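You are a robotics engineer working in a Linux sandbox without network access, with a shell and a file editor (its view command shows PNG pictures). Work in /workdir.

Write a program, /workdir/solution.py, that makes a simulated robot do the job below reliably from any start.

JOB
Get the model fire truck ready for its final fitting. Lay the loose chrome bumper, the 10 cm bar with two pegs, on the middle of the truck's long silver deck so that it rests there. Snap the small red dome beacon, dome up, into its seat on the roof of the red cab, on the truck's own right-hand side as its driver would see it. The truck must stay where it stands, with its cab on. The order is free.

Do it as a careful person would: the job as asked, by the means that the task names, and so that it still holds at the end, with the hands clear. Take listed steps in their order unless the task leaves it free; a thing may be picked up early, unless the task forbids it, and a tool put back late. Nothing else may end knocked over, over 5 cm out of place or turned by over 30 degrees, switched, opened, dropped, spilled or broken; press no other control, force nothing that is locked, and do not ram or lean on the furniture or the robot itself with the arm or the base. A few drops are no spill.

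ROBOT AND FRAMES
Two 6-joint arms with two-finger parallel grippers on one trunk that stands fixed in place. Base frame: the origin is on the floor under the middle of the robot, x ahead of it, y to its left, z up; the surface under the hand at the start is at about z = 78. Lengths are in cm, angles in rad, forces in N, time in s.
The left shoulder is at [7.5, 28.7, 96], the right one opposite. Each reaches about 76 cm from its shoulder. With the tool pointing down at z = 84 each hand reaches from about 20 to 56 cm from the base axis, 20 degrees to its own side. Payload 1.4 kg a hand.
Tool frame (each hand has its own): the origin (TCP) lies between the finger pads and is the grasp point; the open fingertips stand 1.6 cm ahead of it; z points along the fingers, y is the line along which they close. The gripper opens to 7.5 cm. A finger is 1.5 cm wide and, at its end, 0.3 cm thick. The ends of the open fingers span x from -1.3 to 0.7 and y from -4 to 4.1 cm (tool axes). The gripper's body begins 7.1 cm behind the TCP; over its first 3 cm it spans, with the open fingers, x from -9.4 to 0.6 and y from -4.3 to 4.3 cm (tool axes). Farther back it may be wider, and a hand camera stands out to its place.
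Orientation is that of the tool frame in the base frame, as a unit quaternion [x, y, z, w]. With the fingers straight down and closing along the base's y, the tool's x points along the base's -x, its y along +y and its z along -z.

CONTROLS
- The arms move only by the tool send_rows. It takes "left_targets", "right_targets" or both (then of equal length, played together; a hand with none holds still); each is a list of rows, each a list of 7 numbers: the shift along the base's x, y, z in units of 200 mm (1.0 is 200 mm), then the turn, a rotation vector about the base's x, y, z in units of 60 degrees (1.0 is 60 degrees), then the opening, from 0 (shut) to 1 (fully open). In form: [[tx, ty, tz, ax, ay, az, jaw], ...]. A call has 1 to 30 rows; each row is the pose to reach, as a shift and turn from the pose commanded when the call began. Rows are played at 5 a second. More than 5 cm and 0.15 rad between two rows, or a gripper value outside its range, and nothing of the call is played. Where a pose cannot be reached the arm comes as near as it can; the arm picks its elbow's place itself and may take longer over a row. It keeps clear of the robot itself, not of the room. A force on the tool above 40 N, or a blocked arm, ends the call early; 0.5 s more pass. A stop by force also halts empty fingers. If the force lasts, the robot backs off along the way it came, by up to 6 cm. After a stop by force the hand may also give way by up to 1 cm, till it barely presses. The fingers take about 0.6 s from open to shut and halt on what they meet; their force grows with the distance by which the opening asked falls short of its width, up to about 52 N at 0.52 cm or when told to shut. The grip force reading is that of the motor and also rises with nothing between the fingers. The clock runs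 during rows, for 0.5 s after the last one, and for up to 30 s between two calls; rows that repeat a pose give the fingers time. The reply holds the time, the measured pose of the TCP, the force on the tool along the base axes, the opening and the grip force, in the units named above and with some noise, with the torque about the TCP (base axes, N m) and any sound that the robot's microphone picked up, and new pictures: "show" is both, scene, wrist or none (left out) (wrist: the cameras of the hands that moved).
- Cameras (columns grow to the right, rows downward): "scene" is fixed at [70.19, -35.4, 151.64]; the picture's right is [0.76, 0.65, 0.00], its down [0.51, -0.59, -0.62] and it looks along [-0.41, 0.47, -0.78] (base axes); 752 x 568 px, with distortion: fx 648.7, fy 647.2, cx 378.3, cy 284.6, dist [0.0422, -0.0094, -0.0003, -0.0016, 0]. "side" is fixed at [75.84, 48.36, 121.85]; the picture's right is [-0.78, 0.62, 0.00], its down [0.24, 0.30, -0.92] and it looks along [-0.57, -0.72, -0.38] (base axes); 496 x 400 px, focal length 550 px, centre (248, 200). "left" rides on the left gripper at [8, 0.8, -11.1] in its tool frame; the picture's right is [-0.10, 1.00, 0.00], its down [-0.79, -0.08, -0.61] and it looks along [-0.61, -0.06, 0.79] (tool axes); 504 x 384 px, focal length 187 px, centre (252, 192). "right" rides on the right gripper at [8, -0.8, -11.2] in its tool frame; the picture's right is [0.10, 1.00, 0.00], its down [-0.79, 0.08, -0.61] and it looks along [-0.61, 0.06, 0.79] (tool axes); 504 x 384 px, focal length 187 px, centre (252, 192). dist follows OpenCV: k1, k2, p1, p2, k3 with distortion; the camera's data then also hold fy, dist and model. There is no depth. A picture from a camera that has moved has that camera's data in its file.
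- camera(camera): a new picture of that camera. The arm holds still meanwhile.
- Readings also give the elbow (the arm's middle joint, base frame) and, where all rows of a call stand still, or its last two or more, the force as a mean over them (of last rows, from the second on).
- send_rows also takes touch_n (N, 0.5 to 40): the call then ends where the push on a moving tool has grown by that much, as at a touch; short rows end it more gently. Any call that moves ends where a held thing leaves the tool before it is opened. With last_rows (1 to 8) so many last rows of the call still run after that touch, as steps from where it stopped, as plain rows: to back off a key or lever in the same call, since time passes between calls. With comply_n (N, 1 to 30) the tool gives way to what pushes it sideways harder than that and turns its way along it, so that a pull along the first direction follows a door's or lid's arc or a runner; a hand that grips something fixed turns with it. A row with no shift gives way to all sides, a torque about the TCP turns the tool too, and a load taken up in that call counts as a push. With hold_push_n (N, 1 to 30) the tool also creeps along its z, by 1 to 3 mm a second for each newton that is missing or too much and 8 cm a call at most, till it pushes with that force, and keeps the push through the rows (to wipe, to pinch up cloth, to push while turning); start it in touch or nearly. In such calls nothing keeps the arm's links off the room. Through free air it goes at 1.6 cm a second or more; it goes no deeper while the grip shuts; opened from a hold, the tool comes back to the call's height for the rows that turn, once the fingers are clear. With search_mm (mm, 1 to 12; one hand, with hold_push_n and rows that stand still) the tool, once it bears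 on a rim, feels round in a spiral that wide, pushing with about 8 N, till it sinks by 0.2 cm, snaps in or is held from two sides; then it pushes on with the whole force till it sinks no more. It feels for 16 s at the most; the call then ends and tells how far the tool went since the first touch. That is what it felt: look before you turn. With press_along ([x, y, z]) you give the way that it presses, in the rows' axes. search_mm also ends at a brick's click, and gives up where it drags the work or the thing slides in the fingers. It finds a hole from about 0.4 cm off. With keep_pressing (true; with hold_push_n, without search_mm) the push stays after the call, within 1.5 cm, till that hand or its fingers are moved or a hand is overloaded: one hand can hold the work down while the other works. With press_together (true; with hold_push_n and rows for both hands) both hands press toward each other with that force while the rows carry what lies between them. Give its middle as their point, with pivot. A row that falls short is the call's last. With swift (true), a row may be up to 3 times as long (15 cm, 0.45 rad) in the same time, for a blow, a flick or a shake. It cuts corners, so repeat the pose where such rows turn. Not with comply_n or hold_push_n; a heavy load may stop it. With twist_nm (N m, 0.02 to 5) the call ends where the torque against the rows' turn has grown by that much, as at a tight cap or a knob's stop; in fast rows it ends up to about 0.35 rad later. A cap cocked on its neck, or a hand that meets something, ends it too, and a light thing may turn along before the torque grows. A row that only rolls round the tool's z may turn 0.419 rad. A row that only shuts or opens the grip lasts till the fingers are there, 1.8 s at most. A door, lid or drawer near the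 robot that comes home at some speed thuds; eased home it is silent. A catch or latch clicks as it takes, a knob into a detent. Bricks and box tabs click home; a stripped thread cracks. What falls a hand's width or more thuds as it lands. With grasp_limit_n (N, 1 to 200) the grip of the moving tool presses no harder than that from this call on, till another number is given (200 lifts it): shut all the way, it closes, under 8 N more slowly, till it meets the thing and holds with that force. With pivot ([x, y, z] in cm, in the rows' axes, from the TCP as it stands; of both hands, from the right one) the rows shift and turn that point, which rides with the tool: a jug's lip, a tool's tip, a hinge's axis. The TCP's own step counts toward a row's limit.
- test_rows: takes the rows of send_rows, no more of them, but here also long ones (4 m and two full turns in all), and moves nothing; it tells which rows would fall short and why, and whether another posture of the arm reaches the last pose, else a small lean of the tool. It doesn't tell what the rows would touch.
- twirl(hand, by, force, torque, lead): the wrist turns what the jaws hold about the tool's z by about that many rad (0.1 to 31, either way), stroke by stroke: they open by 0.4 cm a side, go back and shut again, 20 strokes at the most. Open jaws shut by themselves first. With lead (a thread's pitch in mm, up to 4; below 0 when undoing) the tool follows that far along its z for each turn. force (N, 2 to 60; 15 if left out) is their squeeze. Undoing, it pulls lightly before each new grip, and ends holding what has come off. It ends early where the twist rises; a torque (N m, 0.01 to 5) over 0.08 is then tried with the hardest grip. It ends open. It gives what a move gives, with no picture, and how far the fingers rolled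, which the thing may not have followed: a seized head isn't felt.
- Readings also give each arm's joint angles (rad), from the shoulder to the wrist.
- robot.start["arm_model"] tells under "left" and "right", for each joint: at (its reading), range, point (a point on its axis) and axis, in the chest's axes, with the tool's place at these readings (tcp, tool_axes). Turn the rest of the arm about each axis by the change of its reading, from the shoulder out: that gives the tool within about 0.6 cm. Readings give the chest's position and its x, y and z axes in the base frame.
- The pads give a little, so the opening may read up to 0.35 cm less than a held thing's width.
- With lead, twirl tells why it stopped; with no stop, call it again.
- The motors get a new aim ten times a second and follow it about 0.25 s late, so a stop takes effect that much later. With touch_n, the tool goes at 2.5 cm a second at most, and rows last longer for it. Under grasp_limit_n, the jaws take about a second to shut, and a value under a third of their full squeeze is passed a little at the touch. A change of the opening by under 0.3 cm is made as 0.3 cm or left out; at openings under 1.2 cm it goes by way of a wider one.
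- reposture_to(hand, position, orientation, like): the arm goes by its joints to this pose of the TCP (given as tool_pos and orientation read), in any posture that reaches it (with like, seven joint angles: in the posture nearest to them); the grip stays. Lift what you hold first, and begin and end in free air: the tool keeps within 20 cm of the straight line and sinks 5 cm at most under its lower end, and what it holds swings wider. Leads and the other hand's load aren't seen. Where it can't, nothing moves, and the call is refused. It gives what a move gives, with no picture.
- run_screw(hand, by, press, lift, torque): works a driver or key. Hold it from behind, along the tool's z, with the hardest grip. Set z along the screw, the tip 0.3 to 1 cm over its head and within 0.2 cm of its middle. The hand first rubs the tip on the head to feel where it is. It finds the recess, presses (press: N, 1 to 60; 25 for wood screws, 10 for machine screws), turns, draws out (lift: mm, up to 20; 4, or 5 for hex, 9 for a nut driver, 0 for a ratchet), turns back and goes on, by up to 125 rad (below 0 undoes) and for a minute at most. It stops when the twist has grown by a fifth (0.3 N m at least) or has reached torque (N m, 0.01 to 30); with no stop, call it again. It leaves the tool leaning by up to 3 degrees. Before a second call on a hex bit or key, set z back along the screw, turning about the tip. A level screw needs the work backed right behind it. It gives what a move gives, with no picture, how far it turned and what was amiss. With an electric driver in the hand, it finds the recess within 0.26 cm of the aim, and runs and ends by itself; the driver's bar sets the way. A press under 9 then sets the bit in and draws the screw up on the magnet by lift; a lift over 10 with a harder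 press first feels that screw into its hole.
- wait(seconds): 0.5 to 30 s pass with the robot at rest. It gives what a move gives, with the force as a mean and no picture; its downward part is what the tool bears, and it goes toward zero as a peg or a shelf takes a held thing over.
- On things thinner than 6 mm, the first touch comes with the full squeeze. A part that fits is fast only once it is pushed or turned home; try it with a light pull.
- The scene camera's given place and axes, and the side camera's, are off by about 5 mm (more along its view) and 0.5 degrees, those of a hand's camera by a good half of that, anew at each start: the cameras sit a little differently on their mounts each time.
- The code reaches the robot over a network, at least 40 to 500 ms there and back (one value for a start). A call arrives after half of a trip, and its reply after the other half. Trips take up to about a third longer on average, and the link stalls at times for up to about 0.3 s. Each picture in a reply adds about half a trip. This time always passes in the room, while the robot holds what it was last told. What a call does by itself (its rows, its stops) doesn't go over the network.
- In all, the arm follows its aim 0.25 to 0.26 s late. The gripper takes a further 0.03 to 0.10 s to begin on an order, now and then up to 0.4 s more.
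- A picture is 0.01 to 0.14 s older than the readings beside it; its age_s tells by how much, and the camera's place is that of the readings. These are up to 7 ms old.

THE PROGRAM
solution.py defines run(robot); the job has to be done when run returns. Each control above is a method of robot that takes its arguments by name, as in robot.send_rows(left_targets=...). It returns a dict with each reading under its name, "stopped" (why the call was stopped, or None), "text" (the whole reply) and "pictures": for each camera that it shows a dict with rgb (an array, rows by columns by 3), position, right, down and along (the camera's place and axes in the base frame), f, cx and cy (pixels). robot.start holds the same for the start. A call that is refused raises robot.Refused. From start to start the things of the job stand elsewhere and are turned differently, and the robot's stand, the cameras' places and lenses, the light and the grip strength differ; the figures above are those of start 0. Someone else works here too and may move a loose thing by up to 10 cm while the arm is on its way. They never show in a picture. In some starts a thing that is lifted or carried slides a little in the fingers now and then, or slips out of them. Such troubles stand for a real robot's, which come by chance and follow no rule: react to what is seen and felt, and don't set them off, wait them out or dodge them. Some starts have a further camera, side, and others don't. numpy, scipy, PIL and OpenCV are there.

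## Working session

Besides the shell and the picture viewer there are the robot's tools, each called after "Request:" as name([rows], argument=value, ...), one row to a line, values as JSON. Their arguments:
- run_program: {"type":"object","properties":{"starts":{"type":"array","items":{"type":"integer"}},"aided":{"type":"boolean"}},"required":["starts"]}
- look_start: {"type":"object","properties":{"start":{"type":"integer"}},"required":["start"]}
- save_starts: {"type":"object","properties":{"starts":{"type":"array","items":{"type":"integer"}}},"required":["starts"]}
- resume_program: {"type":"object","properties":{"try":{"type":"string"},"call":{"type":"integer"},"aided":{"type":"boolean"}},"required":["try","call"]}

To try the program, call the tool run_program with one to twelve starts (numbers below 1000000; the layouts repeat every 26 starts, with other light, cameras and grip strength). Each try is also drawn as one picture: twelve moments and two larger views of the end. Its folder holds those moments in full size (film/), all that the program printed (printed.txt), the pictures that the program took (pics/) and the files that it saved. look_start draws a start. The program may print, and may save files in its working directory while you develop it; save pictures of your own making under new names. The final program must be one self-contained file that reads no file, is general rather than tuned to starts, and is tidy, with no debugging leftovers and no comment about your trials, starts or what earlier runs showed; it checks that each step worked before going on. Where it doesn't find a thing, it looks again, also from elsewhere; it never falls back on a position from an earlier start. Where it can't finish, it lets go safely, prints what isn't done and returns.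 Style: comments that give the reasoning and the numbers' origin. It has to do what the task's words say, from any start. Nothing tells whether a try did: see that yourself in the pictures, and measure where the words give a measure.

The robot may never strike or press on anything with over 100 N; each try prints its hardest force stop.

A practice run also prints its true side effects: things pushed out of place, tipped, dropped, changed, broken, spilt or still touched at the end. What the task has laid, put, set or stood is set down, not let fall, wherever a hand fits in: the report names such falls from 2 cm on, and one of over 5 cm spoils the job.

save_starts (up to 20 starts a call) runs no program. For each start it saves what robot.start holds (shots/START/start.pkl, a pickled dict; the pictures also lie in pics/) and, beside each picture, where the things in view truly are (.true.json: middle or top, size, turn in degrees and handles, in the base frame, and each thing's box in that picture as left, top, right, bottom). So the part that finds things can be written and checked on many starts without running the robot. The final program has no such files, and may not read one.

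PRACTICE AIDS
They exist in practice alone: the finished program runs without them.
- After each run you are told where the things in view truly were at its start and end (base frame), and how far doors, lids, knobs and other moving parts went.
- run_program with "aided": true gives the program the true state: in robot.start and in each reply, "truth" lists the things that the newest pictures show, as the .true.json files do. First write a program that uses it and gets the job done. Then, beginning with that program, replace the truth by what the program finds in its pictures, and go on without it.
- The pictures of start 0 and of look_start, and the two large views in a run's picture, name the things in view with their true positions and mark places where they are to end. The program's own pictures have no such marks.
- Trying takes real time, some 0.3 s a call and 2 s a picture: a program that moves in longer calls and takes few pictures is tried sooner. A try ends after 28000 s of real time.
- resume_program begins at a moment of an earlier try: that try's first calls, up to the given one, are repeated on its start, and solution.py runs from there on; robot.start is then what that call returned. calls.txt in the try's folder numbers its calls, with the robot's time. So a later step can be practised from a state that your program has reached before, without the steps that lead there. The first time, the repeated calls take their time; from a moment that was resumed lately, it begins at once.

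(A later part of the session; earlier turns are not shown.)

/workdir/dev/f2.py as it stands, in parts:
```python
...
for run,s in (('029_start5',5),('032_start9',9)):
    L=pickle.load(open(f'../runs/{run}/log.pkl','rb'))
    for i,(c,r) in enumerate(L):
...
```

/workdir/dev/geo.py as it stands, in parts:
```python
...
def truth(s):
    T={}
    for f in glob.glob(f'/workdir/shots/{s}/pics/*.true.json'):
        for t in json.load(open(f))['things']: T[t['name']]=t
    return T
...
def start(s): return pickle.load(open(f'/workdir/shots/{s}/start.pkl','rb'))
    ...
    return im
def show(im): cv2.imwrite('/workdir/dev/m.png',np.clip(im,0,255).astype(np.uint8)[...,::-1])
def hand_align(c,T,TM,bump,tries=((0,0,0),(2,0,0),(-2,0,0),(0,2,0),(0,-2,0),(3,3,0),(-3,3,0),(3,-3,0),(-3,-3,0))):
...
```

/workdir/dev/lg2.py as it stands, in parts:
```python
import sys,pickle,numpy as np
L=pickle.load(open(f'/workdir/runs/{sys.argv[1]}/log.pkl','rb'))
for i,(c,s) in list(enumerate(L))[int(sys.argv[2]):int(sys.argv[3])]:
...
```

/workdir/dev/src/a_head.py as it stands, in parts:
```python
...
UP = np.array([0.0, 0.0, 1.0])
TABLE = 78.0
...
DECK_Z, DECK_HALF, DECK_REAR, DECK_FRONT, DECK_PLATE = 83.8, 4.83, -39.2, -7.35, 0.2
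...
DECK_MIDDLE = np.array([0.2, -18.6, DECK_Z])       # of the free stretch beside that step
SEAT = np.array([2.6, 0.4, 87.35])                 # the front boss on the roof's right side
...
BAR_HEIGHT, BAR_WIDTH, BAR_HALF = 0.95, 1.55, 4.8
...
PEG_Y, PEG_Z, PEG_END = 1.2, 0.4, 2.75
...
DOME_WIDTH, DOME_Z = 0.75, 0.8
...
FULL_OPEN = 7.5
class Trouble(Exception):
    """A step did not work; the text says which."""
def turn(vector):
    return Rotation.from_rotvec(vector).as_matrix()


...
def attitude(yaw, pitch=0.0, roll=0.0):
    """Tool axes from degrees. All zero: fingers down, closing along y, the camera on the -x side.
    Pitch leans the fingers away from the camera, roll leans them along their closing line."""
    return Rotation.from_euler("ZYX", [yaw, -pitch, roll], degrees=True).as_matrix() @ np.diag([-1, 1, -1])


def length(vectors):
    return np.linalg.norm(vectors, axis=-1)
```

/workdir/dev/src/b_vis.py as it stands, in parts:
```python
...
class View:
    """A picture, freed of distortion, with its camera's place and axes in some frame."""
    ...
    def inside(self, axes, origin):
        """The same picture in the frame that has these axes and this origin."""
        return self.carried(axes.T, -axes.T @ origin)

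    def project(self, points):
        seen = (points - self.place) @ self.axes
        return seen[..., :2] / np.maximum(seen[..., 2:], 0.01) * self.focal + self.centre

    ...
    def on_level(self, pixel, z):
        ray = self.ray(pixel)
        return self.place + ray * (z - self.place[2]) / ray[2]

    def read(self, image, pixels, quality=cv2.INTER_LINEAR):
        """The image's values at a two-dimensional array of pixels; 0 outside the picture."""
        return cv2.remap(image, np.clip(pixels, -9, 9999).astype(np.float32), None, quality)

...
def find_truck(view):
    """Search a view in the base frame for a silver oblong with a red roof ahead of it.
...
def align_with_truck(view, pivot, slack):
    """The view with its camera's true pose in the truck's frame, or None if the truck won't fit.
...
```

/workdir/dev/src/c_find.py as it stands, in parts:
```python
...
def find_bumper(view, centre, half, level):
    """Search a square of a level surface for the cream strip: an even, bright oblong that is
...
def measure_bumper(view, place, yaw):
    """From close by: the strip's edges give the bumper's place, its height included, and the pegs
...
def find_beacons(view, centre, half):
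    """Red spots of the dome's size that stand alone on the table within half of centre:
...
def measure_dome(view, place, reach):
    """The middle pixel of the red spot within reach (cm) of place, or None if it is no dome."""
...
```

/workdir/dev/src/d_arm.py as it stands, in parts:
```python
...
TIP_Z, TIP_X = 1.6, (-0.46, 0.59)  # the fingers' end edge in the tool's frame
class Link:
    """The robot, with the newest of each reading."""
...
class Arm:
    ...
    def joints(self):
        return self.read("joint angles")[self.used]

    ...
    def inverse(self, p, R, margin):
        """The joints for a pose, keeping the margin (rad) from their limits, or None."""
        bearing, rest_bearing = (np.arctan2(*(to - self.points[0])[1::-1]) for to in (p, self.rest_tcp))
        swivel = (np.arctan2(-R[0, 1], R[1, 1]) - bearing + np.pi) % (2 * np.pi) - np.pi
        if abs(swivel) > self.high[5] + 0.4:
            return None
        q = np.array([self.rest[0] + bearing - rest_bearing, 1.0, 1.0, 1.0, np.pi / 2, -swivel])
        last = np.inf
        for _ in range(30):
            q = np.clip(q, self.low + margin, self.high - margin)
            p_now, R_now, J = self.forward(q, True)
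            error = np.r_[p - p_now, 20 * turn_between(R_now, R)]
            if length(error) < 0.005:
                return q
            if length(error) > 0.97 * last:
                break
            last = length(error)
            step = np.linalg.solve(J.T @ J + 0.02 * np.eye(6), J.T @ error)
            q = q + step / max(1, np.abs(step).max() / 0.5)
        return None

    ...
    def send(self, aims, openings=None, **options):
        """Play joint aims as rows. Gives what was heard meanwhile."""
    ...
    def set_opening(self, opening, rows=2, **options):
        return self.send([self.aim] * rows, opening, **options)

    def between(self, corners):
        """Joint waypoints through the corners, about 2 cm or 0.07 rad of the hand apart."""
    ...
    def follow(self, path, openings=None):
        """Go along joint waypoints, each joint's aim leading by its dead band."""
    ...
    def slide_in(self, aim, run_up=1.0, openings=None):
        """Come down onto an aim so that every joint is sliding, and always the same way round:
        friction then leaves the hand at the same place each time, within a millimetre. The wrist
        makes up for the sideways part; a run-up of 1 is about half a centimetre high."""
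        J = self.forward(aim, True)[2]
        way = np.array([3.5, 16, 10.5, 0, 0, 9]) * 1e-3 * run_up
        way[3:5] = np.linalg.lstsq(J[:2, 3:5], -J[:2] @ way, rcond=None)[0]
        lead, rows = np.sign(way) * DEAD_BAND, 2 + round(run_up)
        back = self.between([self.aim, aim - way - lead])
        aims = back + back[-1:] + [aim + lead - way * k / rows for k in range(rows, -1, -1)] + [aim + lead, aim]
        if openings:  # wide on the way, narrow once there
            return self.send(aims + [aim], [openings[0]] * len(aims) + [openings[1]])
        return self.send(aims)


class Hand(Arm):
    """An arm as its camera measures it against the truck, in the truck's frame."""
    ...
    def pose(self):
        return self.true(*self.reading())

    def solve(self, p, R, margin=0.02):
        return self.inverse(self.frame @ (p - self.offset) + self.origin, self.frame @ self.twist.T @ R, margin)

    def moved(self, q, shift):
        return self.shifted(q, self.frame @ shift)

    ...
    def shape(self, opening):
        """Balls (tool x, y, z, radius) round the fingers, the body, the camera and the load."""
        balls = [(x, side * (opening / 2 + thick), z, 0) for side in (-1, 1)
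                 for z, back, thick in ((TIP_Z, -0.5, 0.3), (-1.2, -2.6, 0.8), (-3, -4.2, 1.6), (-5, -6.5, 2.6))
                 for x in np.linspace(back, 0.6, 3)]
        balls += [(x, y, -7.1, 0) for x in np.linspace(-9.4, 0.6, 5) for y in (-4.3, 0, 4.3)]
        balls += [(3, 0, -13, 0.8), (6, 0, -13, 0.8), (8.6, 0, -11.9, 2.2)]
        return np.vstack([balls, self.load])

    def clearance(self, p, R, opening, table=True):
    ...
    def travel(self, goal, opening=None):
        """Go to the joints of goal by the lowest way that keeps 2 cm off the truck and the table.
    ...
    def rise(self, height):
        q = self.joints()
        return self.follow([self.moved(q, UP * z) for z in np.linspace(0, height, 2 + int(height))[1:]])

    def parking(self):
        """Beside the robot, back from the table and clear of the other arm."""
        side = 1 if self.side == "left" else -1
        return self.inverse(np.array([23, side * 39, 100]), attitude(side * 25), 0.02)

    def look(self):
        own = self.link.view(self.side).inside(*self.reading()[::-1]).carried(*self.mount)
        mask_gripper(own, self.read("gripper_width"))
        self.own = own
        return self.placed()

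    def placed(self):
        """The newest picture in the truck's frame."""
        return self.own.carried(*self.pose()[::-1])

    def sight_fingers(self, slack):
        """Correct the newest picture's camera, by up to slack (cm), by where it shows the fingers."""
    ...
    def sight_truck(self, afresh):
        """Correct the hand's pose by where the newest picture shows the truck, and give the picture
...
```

```bash
cd /workdir/dev; sed -i 's/np.pi \/ 2, -swivel\]/np.pi \/ 2, swivel]/; s/a run-up of 1 is about half a centimetre high/a run-up of 1 is about a centimetre high/' src/d_arm.py
cat > src/e_job.py <<'E'
# ---------------------------------------------------------------- the job

ROOF_MIDDLE = np.array([0.0, 0.0, 87.0])
BAR_GRIP_Z = 0.2    # the fingertips' height over the bumper's underside: 0.75 cm of the bar is held
DOME_GRIP_Z = 0.55  # ... over the peg's end: on the dome's straight part, and off the roof once seated


def note(*words):
    pass


def lowest_tip(R, opening):
    """The height of the fingers' lowest corner over the TCP (below 0)."""
    return min(R[2] @ [x, side * opening / 2, TIP_Z] for x in TIP_X for side in (-1, 1))


def over(place, R, grip_x, height, opening):
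    """The TCP's place that puts the point grip_x of the fingers' end edge straight above place,
    with their lowest corner at that height over it."""
    p = place - R @ [grip_x, 0, TIP_Z]
    return np.r_[p[:2], place[2] + height - lowest_tip(R, opening)]


class Job:
    def __init__(self, robot):
        self.link = Link(robot)
        self.hands = [Hand(self.link, side) for side in ("left", "right")]
        self.fixed = [name for name in ("side", "scene") if name in robot.start["pictures"]]
        self.first_views = [View(robot.start["pictures"][side]) for side in ("left", "right")]

    # -------- finding the way about

    def survey(self):
        """Fold both arms back, which frees the view, and find the truck."""
        for hand in self.hands:
            hand.follow(hand.between([hand.joints(), hand.parking()]), FULL_OPEN)
        # The fixed cameras' places are the better known; the hands' first pictures are the reserve.
        for view in itertools.chain((self.link.view(name) for name in self.fixed), self.first_views):
            _, origin, yaw = find_truck(view)
            fitted = self.align_fixed(view.inside(turn(UP * yaw), origin))
            if fitted is not None:
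                axes = view.axes @ fitted.axes.T
                frame = turn(UP * np.arctan2(axes[1, 0], axes[0, 0]))
                roof = view.on_level(fitted.project(ROOF_MIDDLE), ROOF_MIDDLE[2])
                for hand in self.hands:
                    hand.frame, hand.origin = frame, roof - ROOF_MIDDLE
                note("truck", hand.origin, np.degrees(np.arctan2(axes[1, 0], axes[0, 0])))
                return
        raise Trouble("the truck is not to be seen")

    @staticmethod
    def align_fixed(view):
        # The truck may be some cm and degrees off, the camera's own tilt only about 0.5 degrees.
        return align_with_truck(view, ROOF_MIDDLE, np.array([1.5, 1.5, 0.4, 0.008, 0.008, 0.06]))

    def fixed_views(self):
        """New pictures of the fixed cameras, in the truck's frame."""
        for name in reversed(self.fixed):
            view = self.link.view(name).inside(self.hands[0].frame, self.hands[0].origin)
            yield self.align_fixed(view) or view

    def park(self, hand):
        if np.abs(hand.joints() - hand.parking()).max() > 0.2:
            hand.travel(hand.parking())

    def take_turn(self, hand):
        for other in self.hands:
            if other is not hand:
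                self.park(other)

    def lookout(self, hand, place):
        """Look down on the truck and on place from above, and take the hand's bearings anew."""
        self.take_turn(hand)
        # Looking slantwise along the truck shows the roof and the whole deck.
        y = np.clip(place[1], -22, 0)
        yaw = -40 if y > -8 else hand.bearing(place) / 2
        for x, z in ((3, 94), (0, 96), (-4, 94)):
            p = np.array([x, y, z])
            choices = (hand.solve(p, attitude(yaw, pitch), 0.05) for pitch in range(5, 41, 5))
            q = next((q for q in choices if q is not None), None)
            if q is not None:
                hand.travel(q, FULL_OPEN)
                hand.look()
                if hand.sight_fingers(0.3):
                    view = hand.sight_truck(afresh=True)
                    note("lookout", hand, view is not None)
                    if view is not None:
                        return view
        raise Trouble(f"the {hand.side} hand's camera can't make out the truck")

    @staticmethod
    def home_in(hand, aim, measure, tolerance, tries, openings=None):
        """Slide in again and again, correcting the aim, till the error that measure() gives (cm, in
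        the truck's frame) passes tolerance(error). Gives the aim and whether it passed."""
        for count in range(tries):
            hand.slide_in(aim, openings=openings)
            error = measure()
            note("  home_in", error)
            if tolerance(error):
                return aim, True
            # Later errors are mostly chance, which should not be followed in full.
            aim = hand.moved(aim, error * (0.85 if count < 2 or length(error) > 0.3 else 0.45))
        return aim, False

    # -------- the bumper

    def seek_bumper(self):
        for view in self.fixed_views():
            score, place, yaw = find_bumper(view, np.array([10.0, -18.0]), 34, TABLE)
            note("seek bumper", score, place, np.degrees(yaw))
            if score > 0.32:
                return place, yaw
        raise Trouble("the bumper is not to be seen")

    def sight_bumper(self, view, near, reach, level=TABLE):
        score, place, yaw = find_bumper(view, near, reach, level)
        found = measure_bumper(view, place, yaw) if score > 0.25 else None
        note("sight bumper", score, found)
        return found

    @staticmethod
    def plan_bumper(hand, place, yaw):
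        """The most upright way to take the bar across its middle that also lets the hand lay it
        along the deck: (cost, yaw, pitch, roll), or None."""
        leans = sorted((abs(pitch) + 3 * abs(roll), pitch, roll) for pitch in range(-20, 41, 5) for roll in range(-25, 26, 5))
        for cost, pitch, roll in leans:
            for across in np.degrees(yaw) + np.array([-90, 90]):
                R = attitude(across, pitch, roll)
                p = over(place, R, 0.05, BAR_GRIP_Z, 2)
                if (hand.clearance(p, R, 3.5, table=False) > 1 and hand.solve(p, R, 0.08) is not None
                        and hand.solve(p + 2 * UP, R) is not None and Job.plan_deck(hand, pitch) is not None):
                    return cost, across, pitch, roll
        return None

    @staticmethod
    def plan_deck(hand, pitch):
        for yaw in sorted((-90, 90), key=lambda yaw: abs(yaw - hand.bearing(DECK_MIDDLE))):
            if hand.solve(DECK_MIDDLE + 3.5 * UP, attitude(yaw, pitch), 0.05) is not None:
                return attitude(yaw, pitch)
        return None

    def take_bumper(self):
        """Gives the hand that holds it, the hand's pitch, and the bumper's axes and origin in the tool's frame."""
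        place, yaw = self.seek_bumper()
        plans = [(plan[0] + (hand.side == "left"), hand) for hand in self.hands if (plan := self.plan_bumper(hand, place, yaw))]
        if not plans:
            raise Trouble("the bumper is out of reach")
        hand = min(plans, key=lambda plan: plan[0])[1]
        score, *found = find_bumper(self.lookout(hand, place), place, 12, TABLE)
        if score > 0.32:
            place, yaw = found
        for _ in range(4):  # till it is found where it was expected
            plan = self.plan_bumper(hand, place, yaw)
            note("plan", hand.side, plan)
            if plan is None:
                raise Trouble("the bumper is out of reach")
            R = attitude(*plan[1:])
            hand.travel(hand.moved(hand.solve(over(place, R, 0.05, BAR_GRIP_Z, 2), R), 4.5 * UP), FULL_OPEN)
            hand.look()
            hand.sight_fingers(0.15)
            found = self.sight_bumper(hand.placed(), place, 12)
            if found is None:
                raise Trouble("the bumper is not where it was")
            (was, was_yaw), (place, yaw) = (place, yaw), found
            if length((place - was)[:2]) < 2 and abs(np.sin(yaw - was_yaw)) < 0.1:
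                break
        R = turn(UP * ((yaw - was_yaw + np.pi / 2) % np.pi - np.pi / 2)) @ R
        opening = 3.2

        def error(height):
            nonlocal place
            view = hand.look()
            found = self.sight_bumper(view, place, 2)
            if found is None:
                raise Trouble("the bumper is not where it was")
            place = found[0]
            return over(place - 0.15 * turn(UP * yaw)[:, 0], R, 0.05, height, 2) - hand.pose()[0]

        aim = hand.solve(over(place, R, 0.05, 1.5, 2), R, 0)
        if aim is None:
            raise Trouble("the bumper is out of reach")
        hand.travel(hand.moved(aim, UP), opening)
        aim, there = self.home_in(hand, aim, lambda: error(1.5), lambda e: length(e) < 0.2, 6)
        aim, there = self.home_in(hand, hand.moved(aim, (BAR_GRIP_Z - 1.5) * UP), lambda: error(BAR_GRIP_Z),
                                  lambda e: length(e[:2]) < 0.25 and abs(e[2]) < 0.17, 6)
        p, R = hand.pose()
        pegs = np.sign(turn(UP * yaw)[:, 0] @ R[:, 1])
        held = R.T @ (place - p) * [1, 0, 1]
        hand.set_opening(0, 3)
        note("closed", hand.read("gripper_width"))
        hand.rise(3)
        note("lifted", hand.read("gripper_width"))
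        if not 1.1 < hand.read("gripper_width") < 2.0:
            hand.set_opening(opening)
            raise Trouble("the bumper is not in the fingers")
        hand.load = np.array([[*(held + R.T @ turn(UP * yaw) @ [0, y, 1]), 1] for y in (-4, 0, 4)])
        return hand, plan[2], held, pegs

    def lay_bumper(self):
        hand, pitch, held, pegs = self.take_bumper()
        R = self.plan_deck(hand, pitch)
        # The whole of it, pegs included, is to lie in the middle, a little away from the step.
        place = DECK_MIDDLE + [0.3, 0, 0] - pegs * R[:, 1] * (PEG_END - BAR_WIDTH / 2) / 2
        goal = place - R @ held
        aim = hand.solve(goal + 1.0 * UP, R, 0)
        hand.travel(hand.moved(aim, 1.5 * UP))
        note("carried", hand.read("gripper_width"))

        def error(height):
            hand.look()
            note("sight", hand.sight_truck(afresh=False) is not None)
            return goal + height * UP - hand.pose()[0]

        aim, _ = self.home_in(hand, aim, lambda: error(1.0), lambda e: length(e) < 0.25, 4)
        hand.slide_in(hand.moved(aim, -1.3 * UP))
        note("down", goal - hand.pose()[0], hand.read("gripper_width"))
        hand.send([hand.aim] * 4, np.linspace(1.4, 2.4, 4))
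        hand.load = np.zeros((0, 4))
        hand.rise(4)
        view = hand.look()
        note("final", self.sight_bumper(view, DECK_MIDDLE, 6, DECK_Z))

    # -------- the beacon

    def seek_beacon(self):
        for view in self.fixed_views():
            found = find_beacons(view, np.array([10.0, -10.0, 0]), 32)
            note("seek beacon", found[:2])
            if found and found[0][0] > 0.13:
                return found[0][1]
        raise Trouble("the beacon is not to be seen")

    @staticmethod
    def dome_grip_x(pitch):
        """A leaning pad reaches lowest at one corner, so the dome is taken nearer to that."""
        return np.clip(0.1 + pitch / 100, -0.2, 0.5)

    @staticmethod
    def plan_seat(hand, pitch):
        """Best is the view from the front left, with the roof and the deck beside the fingers."""
        for yaw in sorted(range(-120, 121, 10), key=lambda yaw: abs(yaw + 40)):
            R = attitude(yaw, pitch)
            p = over(SEAT, R, 0.2, 0, 1)
            if hand.solve(p, R, 0.1) is not None and hand.solve(p + 2 * UP, R) is not None:
                return R
        return None

    def plan_beacon(self, hand, dome):
        """The most upright way to take the beacon that also reaches the seat: (yaw, pitch), or None.
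        The pads must stand plumb, since the dome lines up with them."""
        bearing = hand.bearing(dome)
        for pitch in sorted(range(-15, 51, 5), key=lambda pitch: abs(pitch - 4)):
            if self.plan_seat(hand, pitch) is None:
                continue
            for yaw in sorted(range(-180, 180, 10), key=lambda yaw: abs(yaw - bearing + 60)):
                R = attitude(yaw, pitch)
                p = over(dome - DOME_Z * UP, R, 0.2, 0, 1)
                if (hand.clearance(p, R, 3, table=False) > 1.8 and hand.solve(p, R, 0.1) is not None
                        and hand.solve(p + 2.5 * UP, R) is not None):
                    return yaw, pitch
        return None

    def take_beacon(self):
        dome = self.seek_beacon()
        hand = next((hand for hand in self.hands if self.plan_beacon(hand, dome)), None)
        if hand is None:
            raise Trouble("the beacon is out of reach")
        found = find_beacons(self.lookout(hand, dome), dome, 12)
        if found and found[0][0] > 0.13:
            dome = found[0][1]
        for _ in range(4):  # till it is found where it was expected
            plan = self.plan_beacon(hand, dome)
            note("plan", hand.side, plan, dome)
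            if plan is None:
                raise Trouble("the beacon is out of reach")
            R, grip_x = attitude(*plan), self.dome_grip_x(plan[1])
            hand.travel(hand.moved(hand.solve(over(dome - DOME_Z * UP, R, 0.2, 0, 1), R), 4.5 * UP), FULL_OPEN)
            hand.look()
            hand.sight_fingers(0.15)
            found = find_beacons(hand.placed(), dome, 12)
            note("hover", found[:2])
            if not found or found[0][0] < 0.2:
                raise Trouble("the beacon is not where it was")
            was, dome = dome, found[0][1]
            if length(dome - was) < 2:
                break

        def error(height):
            nonlocal dome
            hand.look()
            hand.sight_fingers(0.05)
            view = hand.placed()
            pixel = measure_dome(view, dome, 1.0)
            if pixel is None:
                raise Trouble("the beacon is not where it was")
            dome = view.on_level(pixel, TABLE + DOME_Z)
            p, now = hand.pose()
            return over(dome - DOME_Z * UP, now, grip_x, height, 0.7) - p

        aim = hand.solve(over(dome - DOME_Z * UP, R, grip_x, 2.0, 0.7), R, 0)
        if aim is None:
            raise Trouble("the beacon is out of reach")
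        hand.travel(hand.moved(aim, UP), 3.0)
        aim, _ = self.home_in(hand, aim, lambda: error(2.0), lambda e: length(e) < 0.25, 6)
        # Feel for the table with the fingers astride the beacon: the camera gives its height only
        # to some millimetres, and the grip needs it to one.
        before = hand.pose()[0][2]
        for depth in (2.6, 3.0, 3.4):
            hand.slide_in(hand.moved(aim, -depth * UP))
            p, now = hand.pose()
            short = p[2] - (before - depth)
            note("touch", hand, depth, short, p[2] + lowest_tip(now, 3.0) - TABLE)
            if short > 0.4:
                break
        else:
            raise Trouble("the fingers don't meet the table beside the beacon")
        level = p[2] + lowest_tip(now, 3.0)
        hand.offset = hand.offset + (TABLE - level) * UP
        aim = hand.moved(aim, (level + DOME_GRIP_Z - before - lowest_tip(now, 3.0)) * UP)
        aim, _ = self.home_in(hand, aim, lambda: error(DOME_GRIP_Z), lambda e: length(e) < 0.25, 6)
        aim, there = self.home_in(hand, aim, lambda: error(DOME_GRIP_Z), lambda e: (
            abs(e @ R[:, 1]) < 0.04 and abs(e[2]) < 0.08 and length(e[:2]) < 0.15), 25, (2.6, 1.6))
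        if not there:
            raise Trouble("the fingers won't centre on the beacon")
        p, now = hand.pose()
        held = now.T @ (dome - p) * [1, 0, 1]
        note("before close", hand, held)
        hand.set_opening(0)
        hand.look()
        note("closed", hand, hand.read("gripper_width"))
        hand.rise(3)
        hand.look()
        note("lifted", hand, hand.read("gripper_width"))
        pixel = measure_dome(hand.own, held, 0.6)
        if pixel is None or not 0.4 < hand.read("gripper_width") < 1.1:
            hand.set_opening(3)
            raise Trouble("the beacon is not in the fingers")
        up, ray = R[2], hand.own.ray(pixel)
        held = hand.own.place + ray * ((held - hand.own.place) @ up) / (ray @ up)
        note("held", held)
        return hand, plan[1], held - DOME_Z * up

    def seat_beacon(self):
        hand, pitch, foot = self.take_beacon()
        R = self.plan_seat(hand, pitch)
        aim = hand.solve(SEAT + 0.5 * UP - R @ foot, R, 0)
        hand.travel(hand.moved(aim, 2 * UP))
        hand.look()
        note("over seat", hand.sight_truck(afresh=False) is not None, hand, hand.read("gripper_width"))
        aim = hand.solve(SEAT + 0.5 * UP - R @ foot, R, 0)

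        def error(height):
            hand.look()
            if hand.sight_truck(afresh=False) is None:
                raise Trouble("the roof can't be made out")
            p, now = hand.pose()
            note("  seat", hand)
            return SEAT + height * UP - (p + now @ foot)

        aim, _ = self.home_in(hand, aim, lambda: error(0.5), lambda e: length(e[:2]) < 0.12 and abs(e[2]) < 0.2, 8)
        aim = hand.moved(aim, -1.05 * UP)
        tried = np.zeros(3)
        for count in range(30):
            heard = hand.slide_in(aim, 1.5)
            miss = error(0)
            note("peck", count, miss, heard, hand.read("gripper_width"))
            if "snap" in heard:
                break
            radius, angle = 0.13 * np.sqrt(count + 1), 2.4 * count
            next_try = radius * np.array([np.cos(angle), np.sin(angle), 0])
            aim = hand.moved(aim, next_try - tried + 0.5 * (miss + tried) * [1, 1, 0])
            tried = next_try
        else:
            raise Trouble("the beacon doesn't snap in")
        hand.send([hand.aim] * 4, np.linspace(0.5, 2.0, 4))
        hand.rise(4)
        hand.look()
        note("released", hand)


def run(robot):
    job = Job(robot)
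    job.survey()
    for step in (job.lay_bumper, job.seat_beacon):
        try:
            step()
        except Trouble as trouble:
            print("NOT DONE", step.__name__, trouble)
            for hand in job.hands:
                hand.set_opening(3)
                hand.rise(3)
    for hand in job.hands:
        job.park(hand)
E
cat > src/z_dev.py <<'E'


# ---- dev wrapper
import sys, pickle, time
sys.path.insert(0,'/workdir/dev')
import geo
np.set_printoptions(precision=2,suppress=True,linewidth=200,legacy='1.25')
_LOG=[]; _S={}
_call=Link.call
def _dev_call(self,control,**kw):
    r=_call(self,control,**kw); _S['link']=self
    pics={k:dict(v,rgb=cv2.imencode('.png',v['rgb'])[1]) for k,v in r.get('pictures',{}).items()} if SAVE else {}
    _LOG.append((control,dict({k:v for k,v in self.state.items() if k!='arm_model'},pictures=pics)))
    for t in r.get('truth',None) or []: _S[t['name']]=dict(t,n=len(_LOG))
    for l in r['text'].split('\n'):
        if l.startswith('heard') or (l and not l.startswith(('left','right','chest','time_s','picture')) and control=='send_rows'): print('   #%d'%len(_LOG),l[:150])
    return r
Link.call=_dev_call
SAVE=True
def _truth(name):
    t,c=_S.get(name),_S.get('truck cab')
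    if not t or not c: return ''
    return '%s%s t%d y%d%s'%(name.split()[-1][:2],np.array(t['centre'])-[*c['centre'][:2],0],t['tilt'],t['yaw'],'' if t['n']==len(_LOG) else '(old)')
def note(*w):
    def f(x):
        if isinstance(x,Hand): return '<%s dp%s dR%s %s>'%(x.side[0],x.offset,np.degrees(Rotation.from_matrix(x.twist).as_rotvec()).round(1),_truth('roof beacon'))
        if isinstance(x,(float,np.floating)): return '%.2f'%x
        if isinstance(x,(tuple,list)): return '('+' '.join(f(y) for y in x)+')'
        return str(x)
    with open('notes.txt','a') as o: print('#%d'%len(_LOG),*map(f,w),_truth('chrome bumper') if 'bumper' in str(w[0]) or w[0] in('final',) else '',file=o)
_run=run
def run(robot):
    t=time.process_time()
    try: _run(robot)
    finally:
        pickle.dump(_LOG,open('log.pkl','wb')); note('cpu',time.process_time()-t)
E
cat > mk.sh <<'E'
#!/bin/sh
cd /workdir/dev/src; cat a_head.py b_vis.py c_find.py d_arm.py e_job.py z_dev.py $1 > /workdir/solution.py
E
chmod +x mk.sh; ./mk.sh; cat > t8.py <<'E'
import geo,time,pickle
exec(''.join(open('src/'+f).read() for f in ('a_head.py','b_vis.py','c_find.py','d_arm.py','e_job.py')))
np.set_printoptions(precision=2,suppress=True,linewidth=200,legacy='1.25')
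for s in range(26):
    class Rb: start=geo.start(s)
    j=Job(Rb); o=geo.origin(s); b=geo.truth(s)['chrome bumper']; y=np.radians(b['yaw']); bp=np.array(b['centre'])-o-.89*np.array([np.cos(y),np.sin(y),0]); bp[2]=78
    for h in j.hands: h.origin=o
    t=time.time(); P=[j.plan_bumper(h,bp,y) for h in j.hands]; t1=time.time(); B=j.plan_beacon(j.hands[0],np.array([12,-2.8,78.8]))
    print(s,o[:2],[p and np.round(p) for p in P],B,'%.1f %.1f'%(t1-t,time.time()-t1))
E
python3 t8.py
```

```text
0 [40.   4.8] [None, array([ 5., 15.,  5.,  0.])] (80, 0) 0.2 0.0
1 [45.   9.8] [None, array([25., 99., 10., -5.])] (-60, 20) 0.2 0.2
2 [40.   9.8] [array([ 75.,  57.,  15., -20.]), array([10., 57., 10.,  0.])] (-100, 5) 0.2 0.0
3 [40.   9.8] [None, array([ 20., -33.,   5.,   5.])] (-100, 5) 0.1 0.0
4 [45.   9.8] [None, array([  0., -66.,   0.,   0.])] (-60, 20) 0.1 0.1
5 [40.  14.8] [array([ 80., -14.,  20., -20.]), array([  5., -14.,   5.,   0.])] (-80, 5) 0.1 0.0
6 [45.   9.8] [None, array([10., 87., 10.,  0.])] (-60, 20) 0.2 0.2
7 [45.  14.8] [None, array([65., -3., 20., 15.])] (90, -5) 0.2 0.1
8 [45.   9.8] [array([ 65., -98.,  35.,  10.]), array([25., 82., 25.,  0.])] (-60, 20) 0.1 0.1
9 [40.  14.8] [array([ 80.,  49.,   5., -25.]), array([ 5., 49.,  5.,  0.])] (-80, 5) 0.1 0.0
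10 [45.   9.8] [None, array([20., 56., 20.,  0.])] (-60, 20) 0.2 0.1
11 [40.  14.8] [None, array([ 0., 60.,  0.,  0.])] (-80, 5) 0.1 0.0
12 [45.   9.8] [None, None] (-60, 20) 0.1 0.1
13 [40.   9.8] [array([ 50., 251.,  20.,  10.]), array([ 5., 71.,  5.,  0.])] (-100, 5) 0.1 0.0
14 [45.   9.8] [None, array([  5., -65.,   5.,   0.])] (-60, 20) 0.1 0.2
15 [40.   4.8] [array([100., 238.,  25.,  25.]), array([ 5., 58.,  5.,  0.])] (80, 0) 0.2 0.0
16 [45.   9.8] [None, array([ 15., -59.,  15.,   0.])] (-60, 20) 0.1 0.1
17 [50.  14.8] [None, array([ 60.,  83.,  30., -10.])] None 0.5 0.3
18 [40.   9.8] [None, array([ 0., 62.,  0.,  0.])] (-90, 5) 0.2 0.0
19 [40.   4.8] [None, array([  0., -83.,   0.,   0.])] (80, 0) 0.1 0.0
20 [45.  14.8] [None, array([10., 34., 10.,  0.])] (90, -5) 0.2 0.1
21 [45.  14.8] [None, array([25., 95., 10., -5.])] (90, -5) 0.2 0.1
22 [45.   9.8] [None, array([10., 27., 10.,  0.])] (-60, 20) 0.1 0.1
23 [45.  14.8] [None, array([ 10., -70.,  10.,   0.])] (90, -5) 0.1 0.1
24 [40.  14.8] [array([ 85., -95.,  40.,  15.]), array([ 0., 85.,  0.,  0.])] (-80, 5) 0.2 0.0
25 [40.   4.8] [None, array([  0., -20.,   0.,   0.])] (80, 0) 0.1 0.0
```

Request:
run_program(starts=[5], aided=true)

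```text
start 5: the program ran to its end; ended at 96 s after 62 calls; force stops 0; side effects: none; picture: runs/033_start5/film.png
truly, at the start (base frame, cm): chrome bumper middle [51.8, -8.2, 79.4], turned 76.0 degrees; truck deck top [40.2, -3.8, 83.8], turned -90.0 degrees; truck cab middle [40.0, 14.8, 83.8], turned -90.0 degrees; boom rest middle [40.0, 7.3, 85.1], turned -90.0 degrees; front left wheel middle [35.8, 12.5, 80.1], turned to -0.0 degrees (shut 0.0, open 360.0); front right wheel middle [44.2, 12.5, 80.1], turned to -0.0 degrees (shut 0.0, open 360.0); model fire truck middle [39.9, -2.9, 82.1], turned -90.0 degrees; roof beacon middle [52.0, 12.0, 78.6], turned -90.0 degrees; rear left wheel middle [36.5, -15.4, 80.1], turned to -0.0 degrees (shut 0.0, open 360.0); rear right wheel middle [43.4, -15.4, 80.1], turned to -0.0 degrees (shut 0.0, open 360.0); wax tin middle [60.5, -43.0, 78.7], turned -90.0 degrees; dusting brush middle [55.7, -63.4, 78.5], turned -89.0 degrees; cement brush middle [59.5, -61.1, 78.3], turned -92.0 degrees; wide paint brush middle [63.0, -61.2, 78.4], turned -86.0 degrees
truly, at the end (base frame, cm): chrome bumper middle [51.8, -8.2, 79.4], turned 76.0 degrees; truck deck top [40.2, -3.6, 83.8], turned -90.0 degrees; truck cab middle [40.0, 15.0, 83.8], turned -89.0 degrees; roof beacon middle [42.6, 15.4, 87.7], turned -51.0 degrees; rear left wheel middle [36.5, -15.2, 80.1], turned to -3.2 degrees (shut 0.0, open 360.0); rear right wheel middle [43.4, -15.2, 80.1], turned to -3.9 degrees (shut 0.0, open 360.0); boom rest middle [40.0, 7.6, 85.1], turned -90.0 degrees; front right wheel middle [44.2, 12.7, 80.1], turned to -5.6 degrees (shut 0.0, open 360.0); wax tin middle [60.5, -43.0, 78.7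], turned -90.0 degrees
truly, parts that move: front left wheel turns from 0 (shut) to 360 (open) degrees: -0 at the start, -0 to -0 on the way, -0 at the end; front right wheel turns from 0 (shut) to 360 (open) degrees: -0 at the start, -5.9 to -0 on the way, -5.6 at the end; rear left wheel turns from 0 (shut) to 360 (open) degrees: -0 at the start, -3.2 to -0 on the way, -3.2 at the end; rear right wheel turns from 0 (shut) to 360 (open) degrees: -0 at the start, -4 to -0 on the way, -3.9 at the end; boom turns from 0 (shut) to 45 (open) degrees: 0 at the start, 0 to 0 on the way, 0 at the end
NOT DONE lay_bumper the bumper is not where it was
   #57 heard: snap
```

```bash
cd /workdir; cat runs/033_start5/notes.txt
```

```text
#4 truck [40.45 14.25  0.  ] -0.18 
#5 seek bumper 0.84 [ 11.63 -24.    78.  ] 76.00 bu[ 11.8 -23.   79.4] t2 y76
#7 lookout <r dp[ 0.83 -1.73 -0.13] dR[-4.1  4.   1.9] be[12.  -2.8 78.6] t0 y-90> True 
#7 plan right (0 -22.00 0 0) 
#9 sight bumper 0.58 ([ 12.87 -24.04  78.6 ] 1.33) bu[ 11.8 -23.   79.4] t2 y76
#9 plan right (5 -13.90 5 0) 
#11 sight bumper 0.70 ([ 11.97 -24.04  78.28] 1.34) bu[ 11.8 -23.   79.4] t2 y76
#14 sight bumper 0.54 ([ 12.35 -23.94  78.42] 1.34) bu[ 11.8 -23.   79.4] t2 y76
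#14   home_in [-0.04  0.02 -0.89] 
#16 sight bumper 0.33 ([ 12.24 -23.88  78.47] 1.33) bu[ 11.8 -23.   79.4] t2 y76
#16   home_in [-0.06 -0.08  0.42] 
#18 sight bumper 0.35 ([ 12.24 -23.91  78.46] 1.34) bu[ 11.8 -23.   79.4] t2 y76
#18   home_in [ 0.08 -0.    0.05] 
#20 sight bumper 0.21 None bu[ 11.8 -23.   79.4] t2 y76
#25 seek beacon ((0.26 [12.2 -2.8 78.8]) (0.09 [18.3 15.5 78.8])) 
#28 lookout <l dp[ 0.27 -0.88  0.15] dR[-1.2 -2.5  1. ] be[12.  -2.8 78.6] t0 y-90> True 
#28 plan left (-80 5) [12.1 -2.8 78.8] 
#30 hover ((0.35 [12.1 -2.7 78.8])) 
#33   home_in [ 0.01 -0.15 -0.01] 
#34 touch <l dp[ 0.27 -0.88  0.15] dR[-1.2 -2.5  1. ] be[12.  -2.8 78.6] t0 y-90> 2.60 0.79 0.20 
#36   home_in [-0.05  0.09 -0.28] 
#38   home_in [ 0.05 -0.04  0.18] 
#40   home_in [-0.05  0.02  0.13] 
#42   home_in [-0.03 -0.02 -0.06] 
#42 before close <l dp[ 0.27 -0.88 -0.05] dR[-1.2 -2.5  1. ] be[12.  -2.8 78.6] t0 y-90> [ 0.12 -0.    1.45] 
#44 closed <l dp[ 0.27 -0.88 -0.05] dR[-1.2 -2.5  1. ] be[12.  -2.8 78.6] t3 y-91> 0.74 
#46 lifted <l dp[ 0.27 -0.88 -0.05] dR[-1.2 -2.5  1. ] be[12.2 -2.8 82. ] t5 y-91> 0.74 
#46 held [-0.11 -0.05  1.47] 
#48 over seat True <l dp[ 0.24 -0.95  0.15] dR[-1.2 -2.5  1. ] be[ 2.6  0.3 90.7] t3 y-51> 0.74 
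#50   seat <l dp[ 0.32 -0.95  0.06] dR[-1.2 -2.5  1. ] be[ 2.4  0.6 88.4] t3 y-51> 
#50   home_in [ 0.11 -0.14  0.29] 
#52   seat <l dp[ 0.32 -0.91  0.07] dR[-1.2 -2.5  1. ] be[ 2.7  0.4 88.7] t3 y-51> 
#52   home_in [-0.07  0.05 -0.06] 
#54   seat <l dp[ 0.26 -0.95  0.1 ] dR[-1.2 -2.5  1. ] be[ 2.6  0.4 87.9] t3 y-51> 
#54 peck 0 [0.07 0.05 0.23]  0.74 
#56   seat <l dp[ 0.21 -1.09  0.09] dR[-1.2 -2.5  1. ] be[ 2.6  0.4 87.9] t3 y-51> 
#56 peck 1 [-0.03  0.14  0.26]  0.74 
#58   seat <l dp[ 0.36 -1.13  0.08] dR[-1.2 -2.5  1. ] be[ 2.6  0.4 87.8] t3 y-51> 
#58 peck 2 [0.08 0.08 0.4 ] heard: snap 0.74 
#61 released <l dp[ 0.36 -1.13  0.08] dR[-1.2 -2.5  1. ] be[ 2.6  0.4 87.7] t0 y-51> 
#62 cpu 6.85 
```

```bash
cd /workdir/dev; cat > sh.py <<'E'
# usage: sh.py run n[:crop] ...   crop: f(ull) z(oom at tips) m(edium)
import sys,pickle,cv2,numpy as np,glob
run=glob.glob('/workdir/runs/'+sys.argv[1]+'*')[0]; L=pickle.load(open(run+'/log.pkl','rb')); ims=[]
for a in sys.argv[2:]:
    n,k=(a.split(':')+['f'])[:2]; p=list(L[int(n)-1][1]['pictures'].values())[0]; im=cv2.imdecode(p['rgb'],1)
    if k=='z': im=im[140:200,215:295]
    if k=='m': im=im[95:230,165:345]
    im=cv2.resize(im,(400,300),interpolation=cv2.INTER_CUBIC if k!='f' else cv2.INTER_AREA); ims.append(cv2.putText(im,n,(3,15),0,.5,(255,255,0)))
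while len(ims)%3 and len(ims)>3: ims.append(ims[0]*0)
cv2.imwrite('/workdir/dev/m.png',np.vstack([np.hstack(ims[i:i+3]) for i in range(0,len(ims),3)])[...,::-1])
E
python3 sh.py 033 7 16:m 20:m 28 58:m 61:m
```

```text
(no output)
```

View /workdir/dev/m.png

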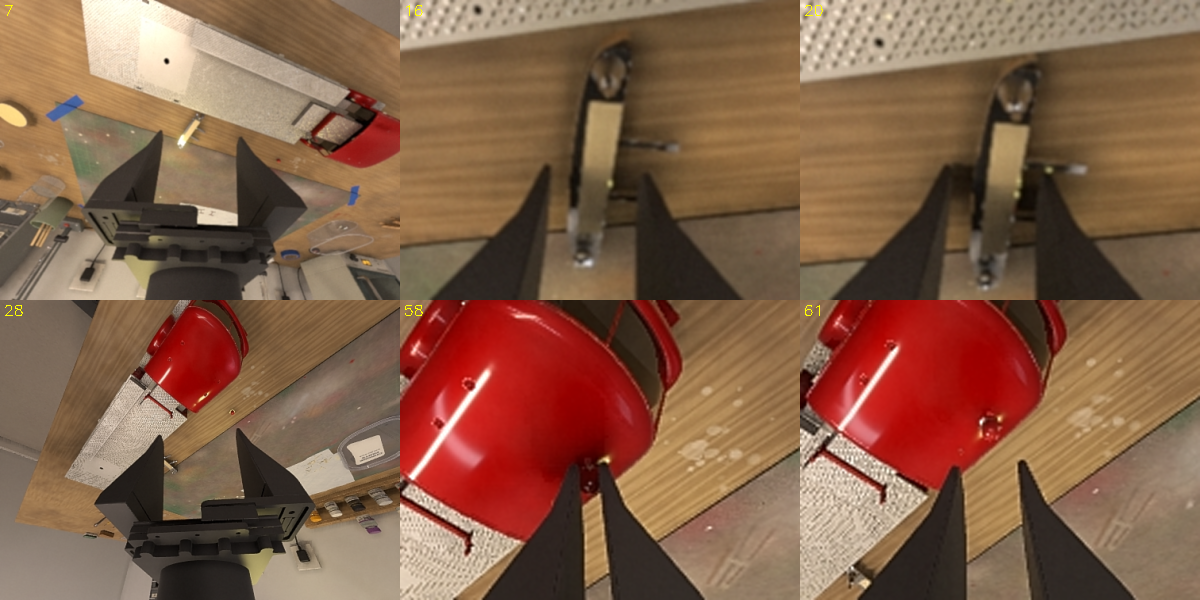

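```bash
cd /workdir/dev; python3 - <<'E'
s=open('src/d_arm.py').read()
s=s.replace("(8.6, 0, -11.9, 2.2)]","(8.6, 0.8 if self.side == \"left\" else -0.8, -11.9, 1.8)]")
open('src/d_arm.py','w').write(s)
E
cat > t9.py <<'E'
import geo,time,pickle
exec(''.join(open('src/'+f).read() for f in ('a_head.py','b_vis.py','c_find.py','d_arm.py','e_job.py')))
np.set_printoptions(precision=2,suppress=True,linewidth=200,legacy='1.25')
class Rb: start=geo.start(17)
j=Job(Rb); o=geo.origin(17); h=j.hands[0]; h.origin=o
for roll in (0,5,10,15,20,25,-10,-20):
    out=[]
    for pitch in range(-15,56,5):
        ys=[]
        for yaw in range(-150,120,5):
            R=attitude(yaw,pitch,roll); p=over(np.array([12,-2.8,78]),R,.3,.2,1); c=h.clearance(p,R,2.6,False)
            if c>1 and h.solve(p,R,.05) is not None: ys.append((yaw,round(c,1)))
        if ys: out.append((pitch,ys[0],ys[-1],Job.plan_seat(h,pitch) is not None))
    print(roll,out[:3])
E
python3 t9.py; python3 - <<'E'
import cv2,numpy as np
a=cv2.imread('/workdir/start0/pics/000_side.png')[0:220,120:470]; b=cv2.imread('/workdir/start0/pics/000_scene.png')[0:330,20:450]
cv2.imwrite('/workdir/dev/m.png',(np.hstack([cv2.resize(a,(700,440)),cv2.resize(b,(573,440))])/255.)**.6*255)
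E
```

```text
0 [(25, (-45, 1.1), (-45, 1.1), True), (30, (-65, 2.0), (-50, 1.6), True), (35, (-70, 1.8), (-50, 1.3), True)]
5 [(25, (-65, 1.7), (-50, 1.0), True), (30, (-80, 1.9), (-55, 1.3), True), (35, (-85, 1.8), (-55, 1.0), True)]
10 [(20, (-80, 1.7), (-60, 1.3), True), (25, (-90, 1.9), (-60, 1.2), True), (30, (-95, 1.9), (-65, 1.0), True)]
15 [(10, (-100, 1.0), (-85, 1.4), True), (15, (-105, 1.1), (-70, 1.2), True), (20, (-105, 1.1), (-65, 1.0), True)]
20 [(35, (-120, 1.1), (-120, 1.1), True), (40, (-115, 1.4), (-105, 1.2), True), (45, (-115, 1.7), (-105, 1.3), True)]
25 [(45, (-120, 1.1), (-120, 1.1), True), (50, (-120, 1.5), (-115, 1.2), True), (55, (-115, 1.6), (-110, 1.2), True)]
-10 [(-15, (85, 2.0), (90, 1.4), True), (-10, (85, 2.1), (95, 1.0), True), (-5, (90, 2.0), (95, 1.4), True)]
-20 [(-15, (65, 1.7), (75, 1.3), True), (-10, (60, 1.8), (75, 1.2), True), (-5, (55, 1.8), (80, 1.1), True)][ WARN:0@0.049] global loadsave.cpp:1063 imwrite_ Unsupported depth image for selected encoder is fallbacked to CV_8U.
```

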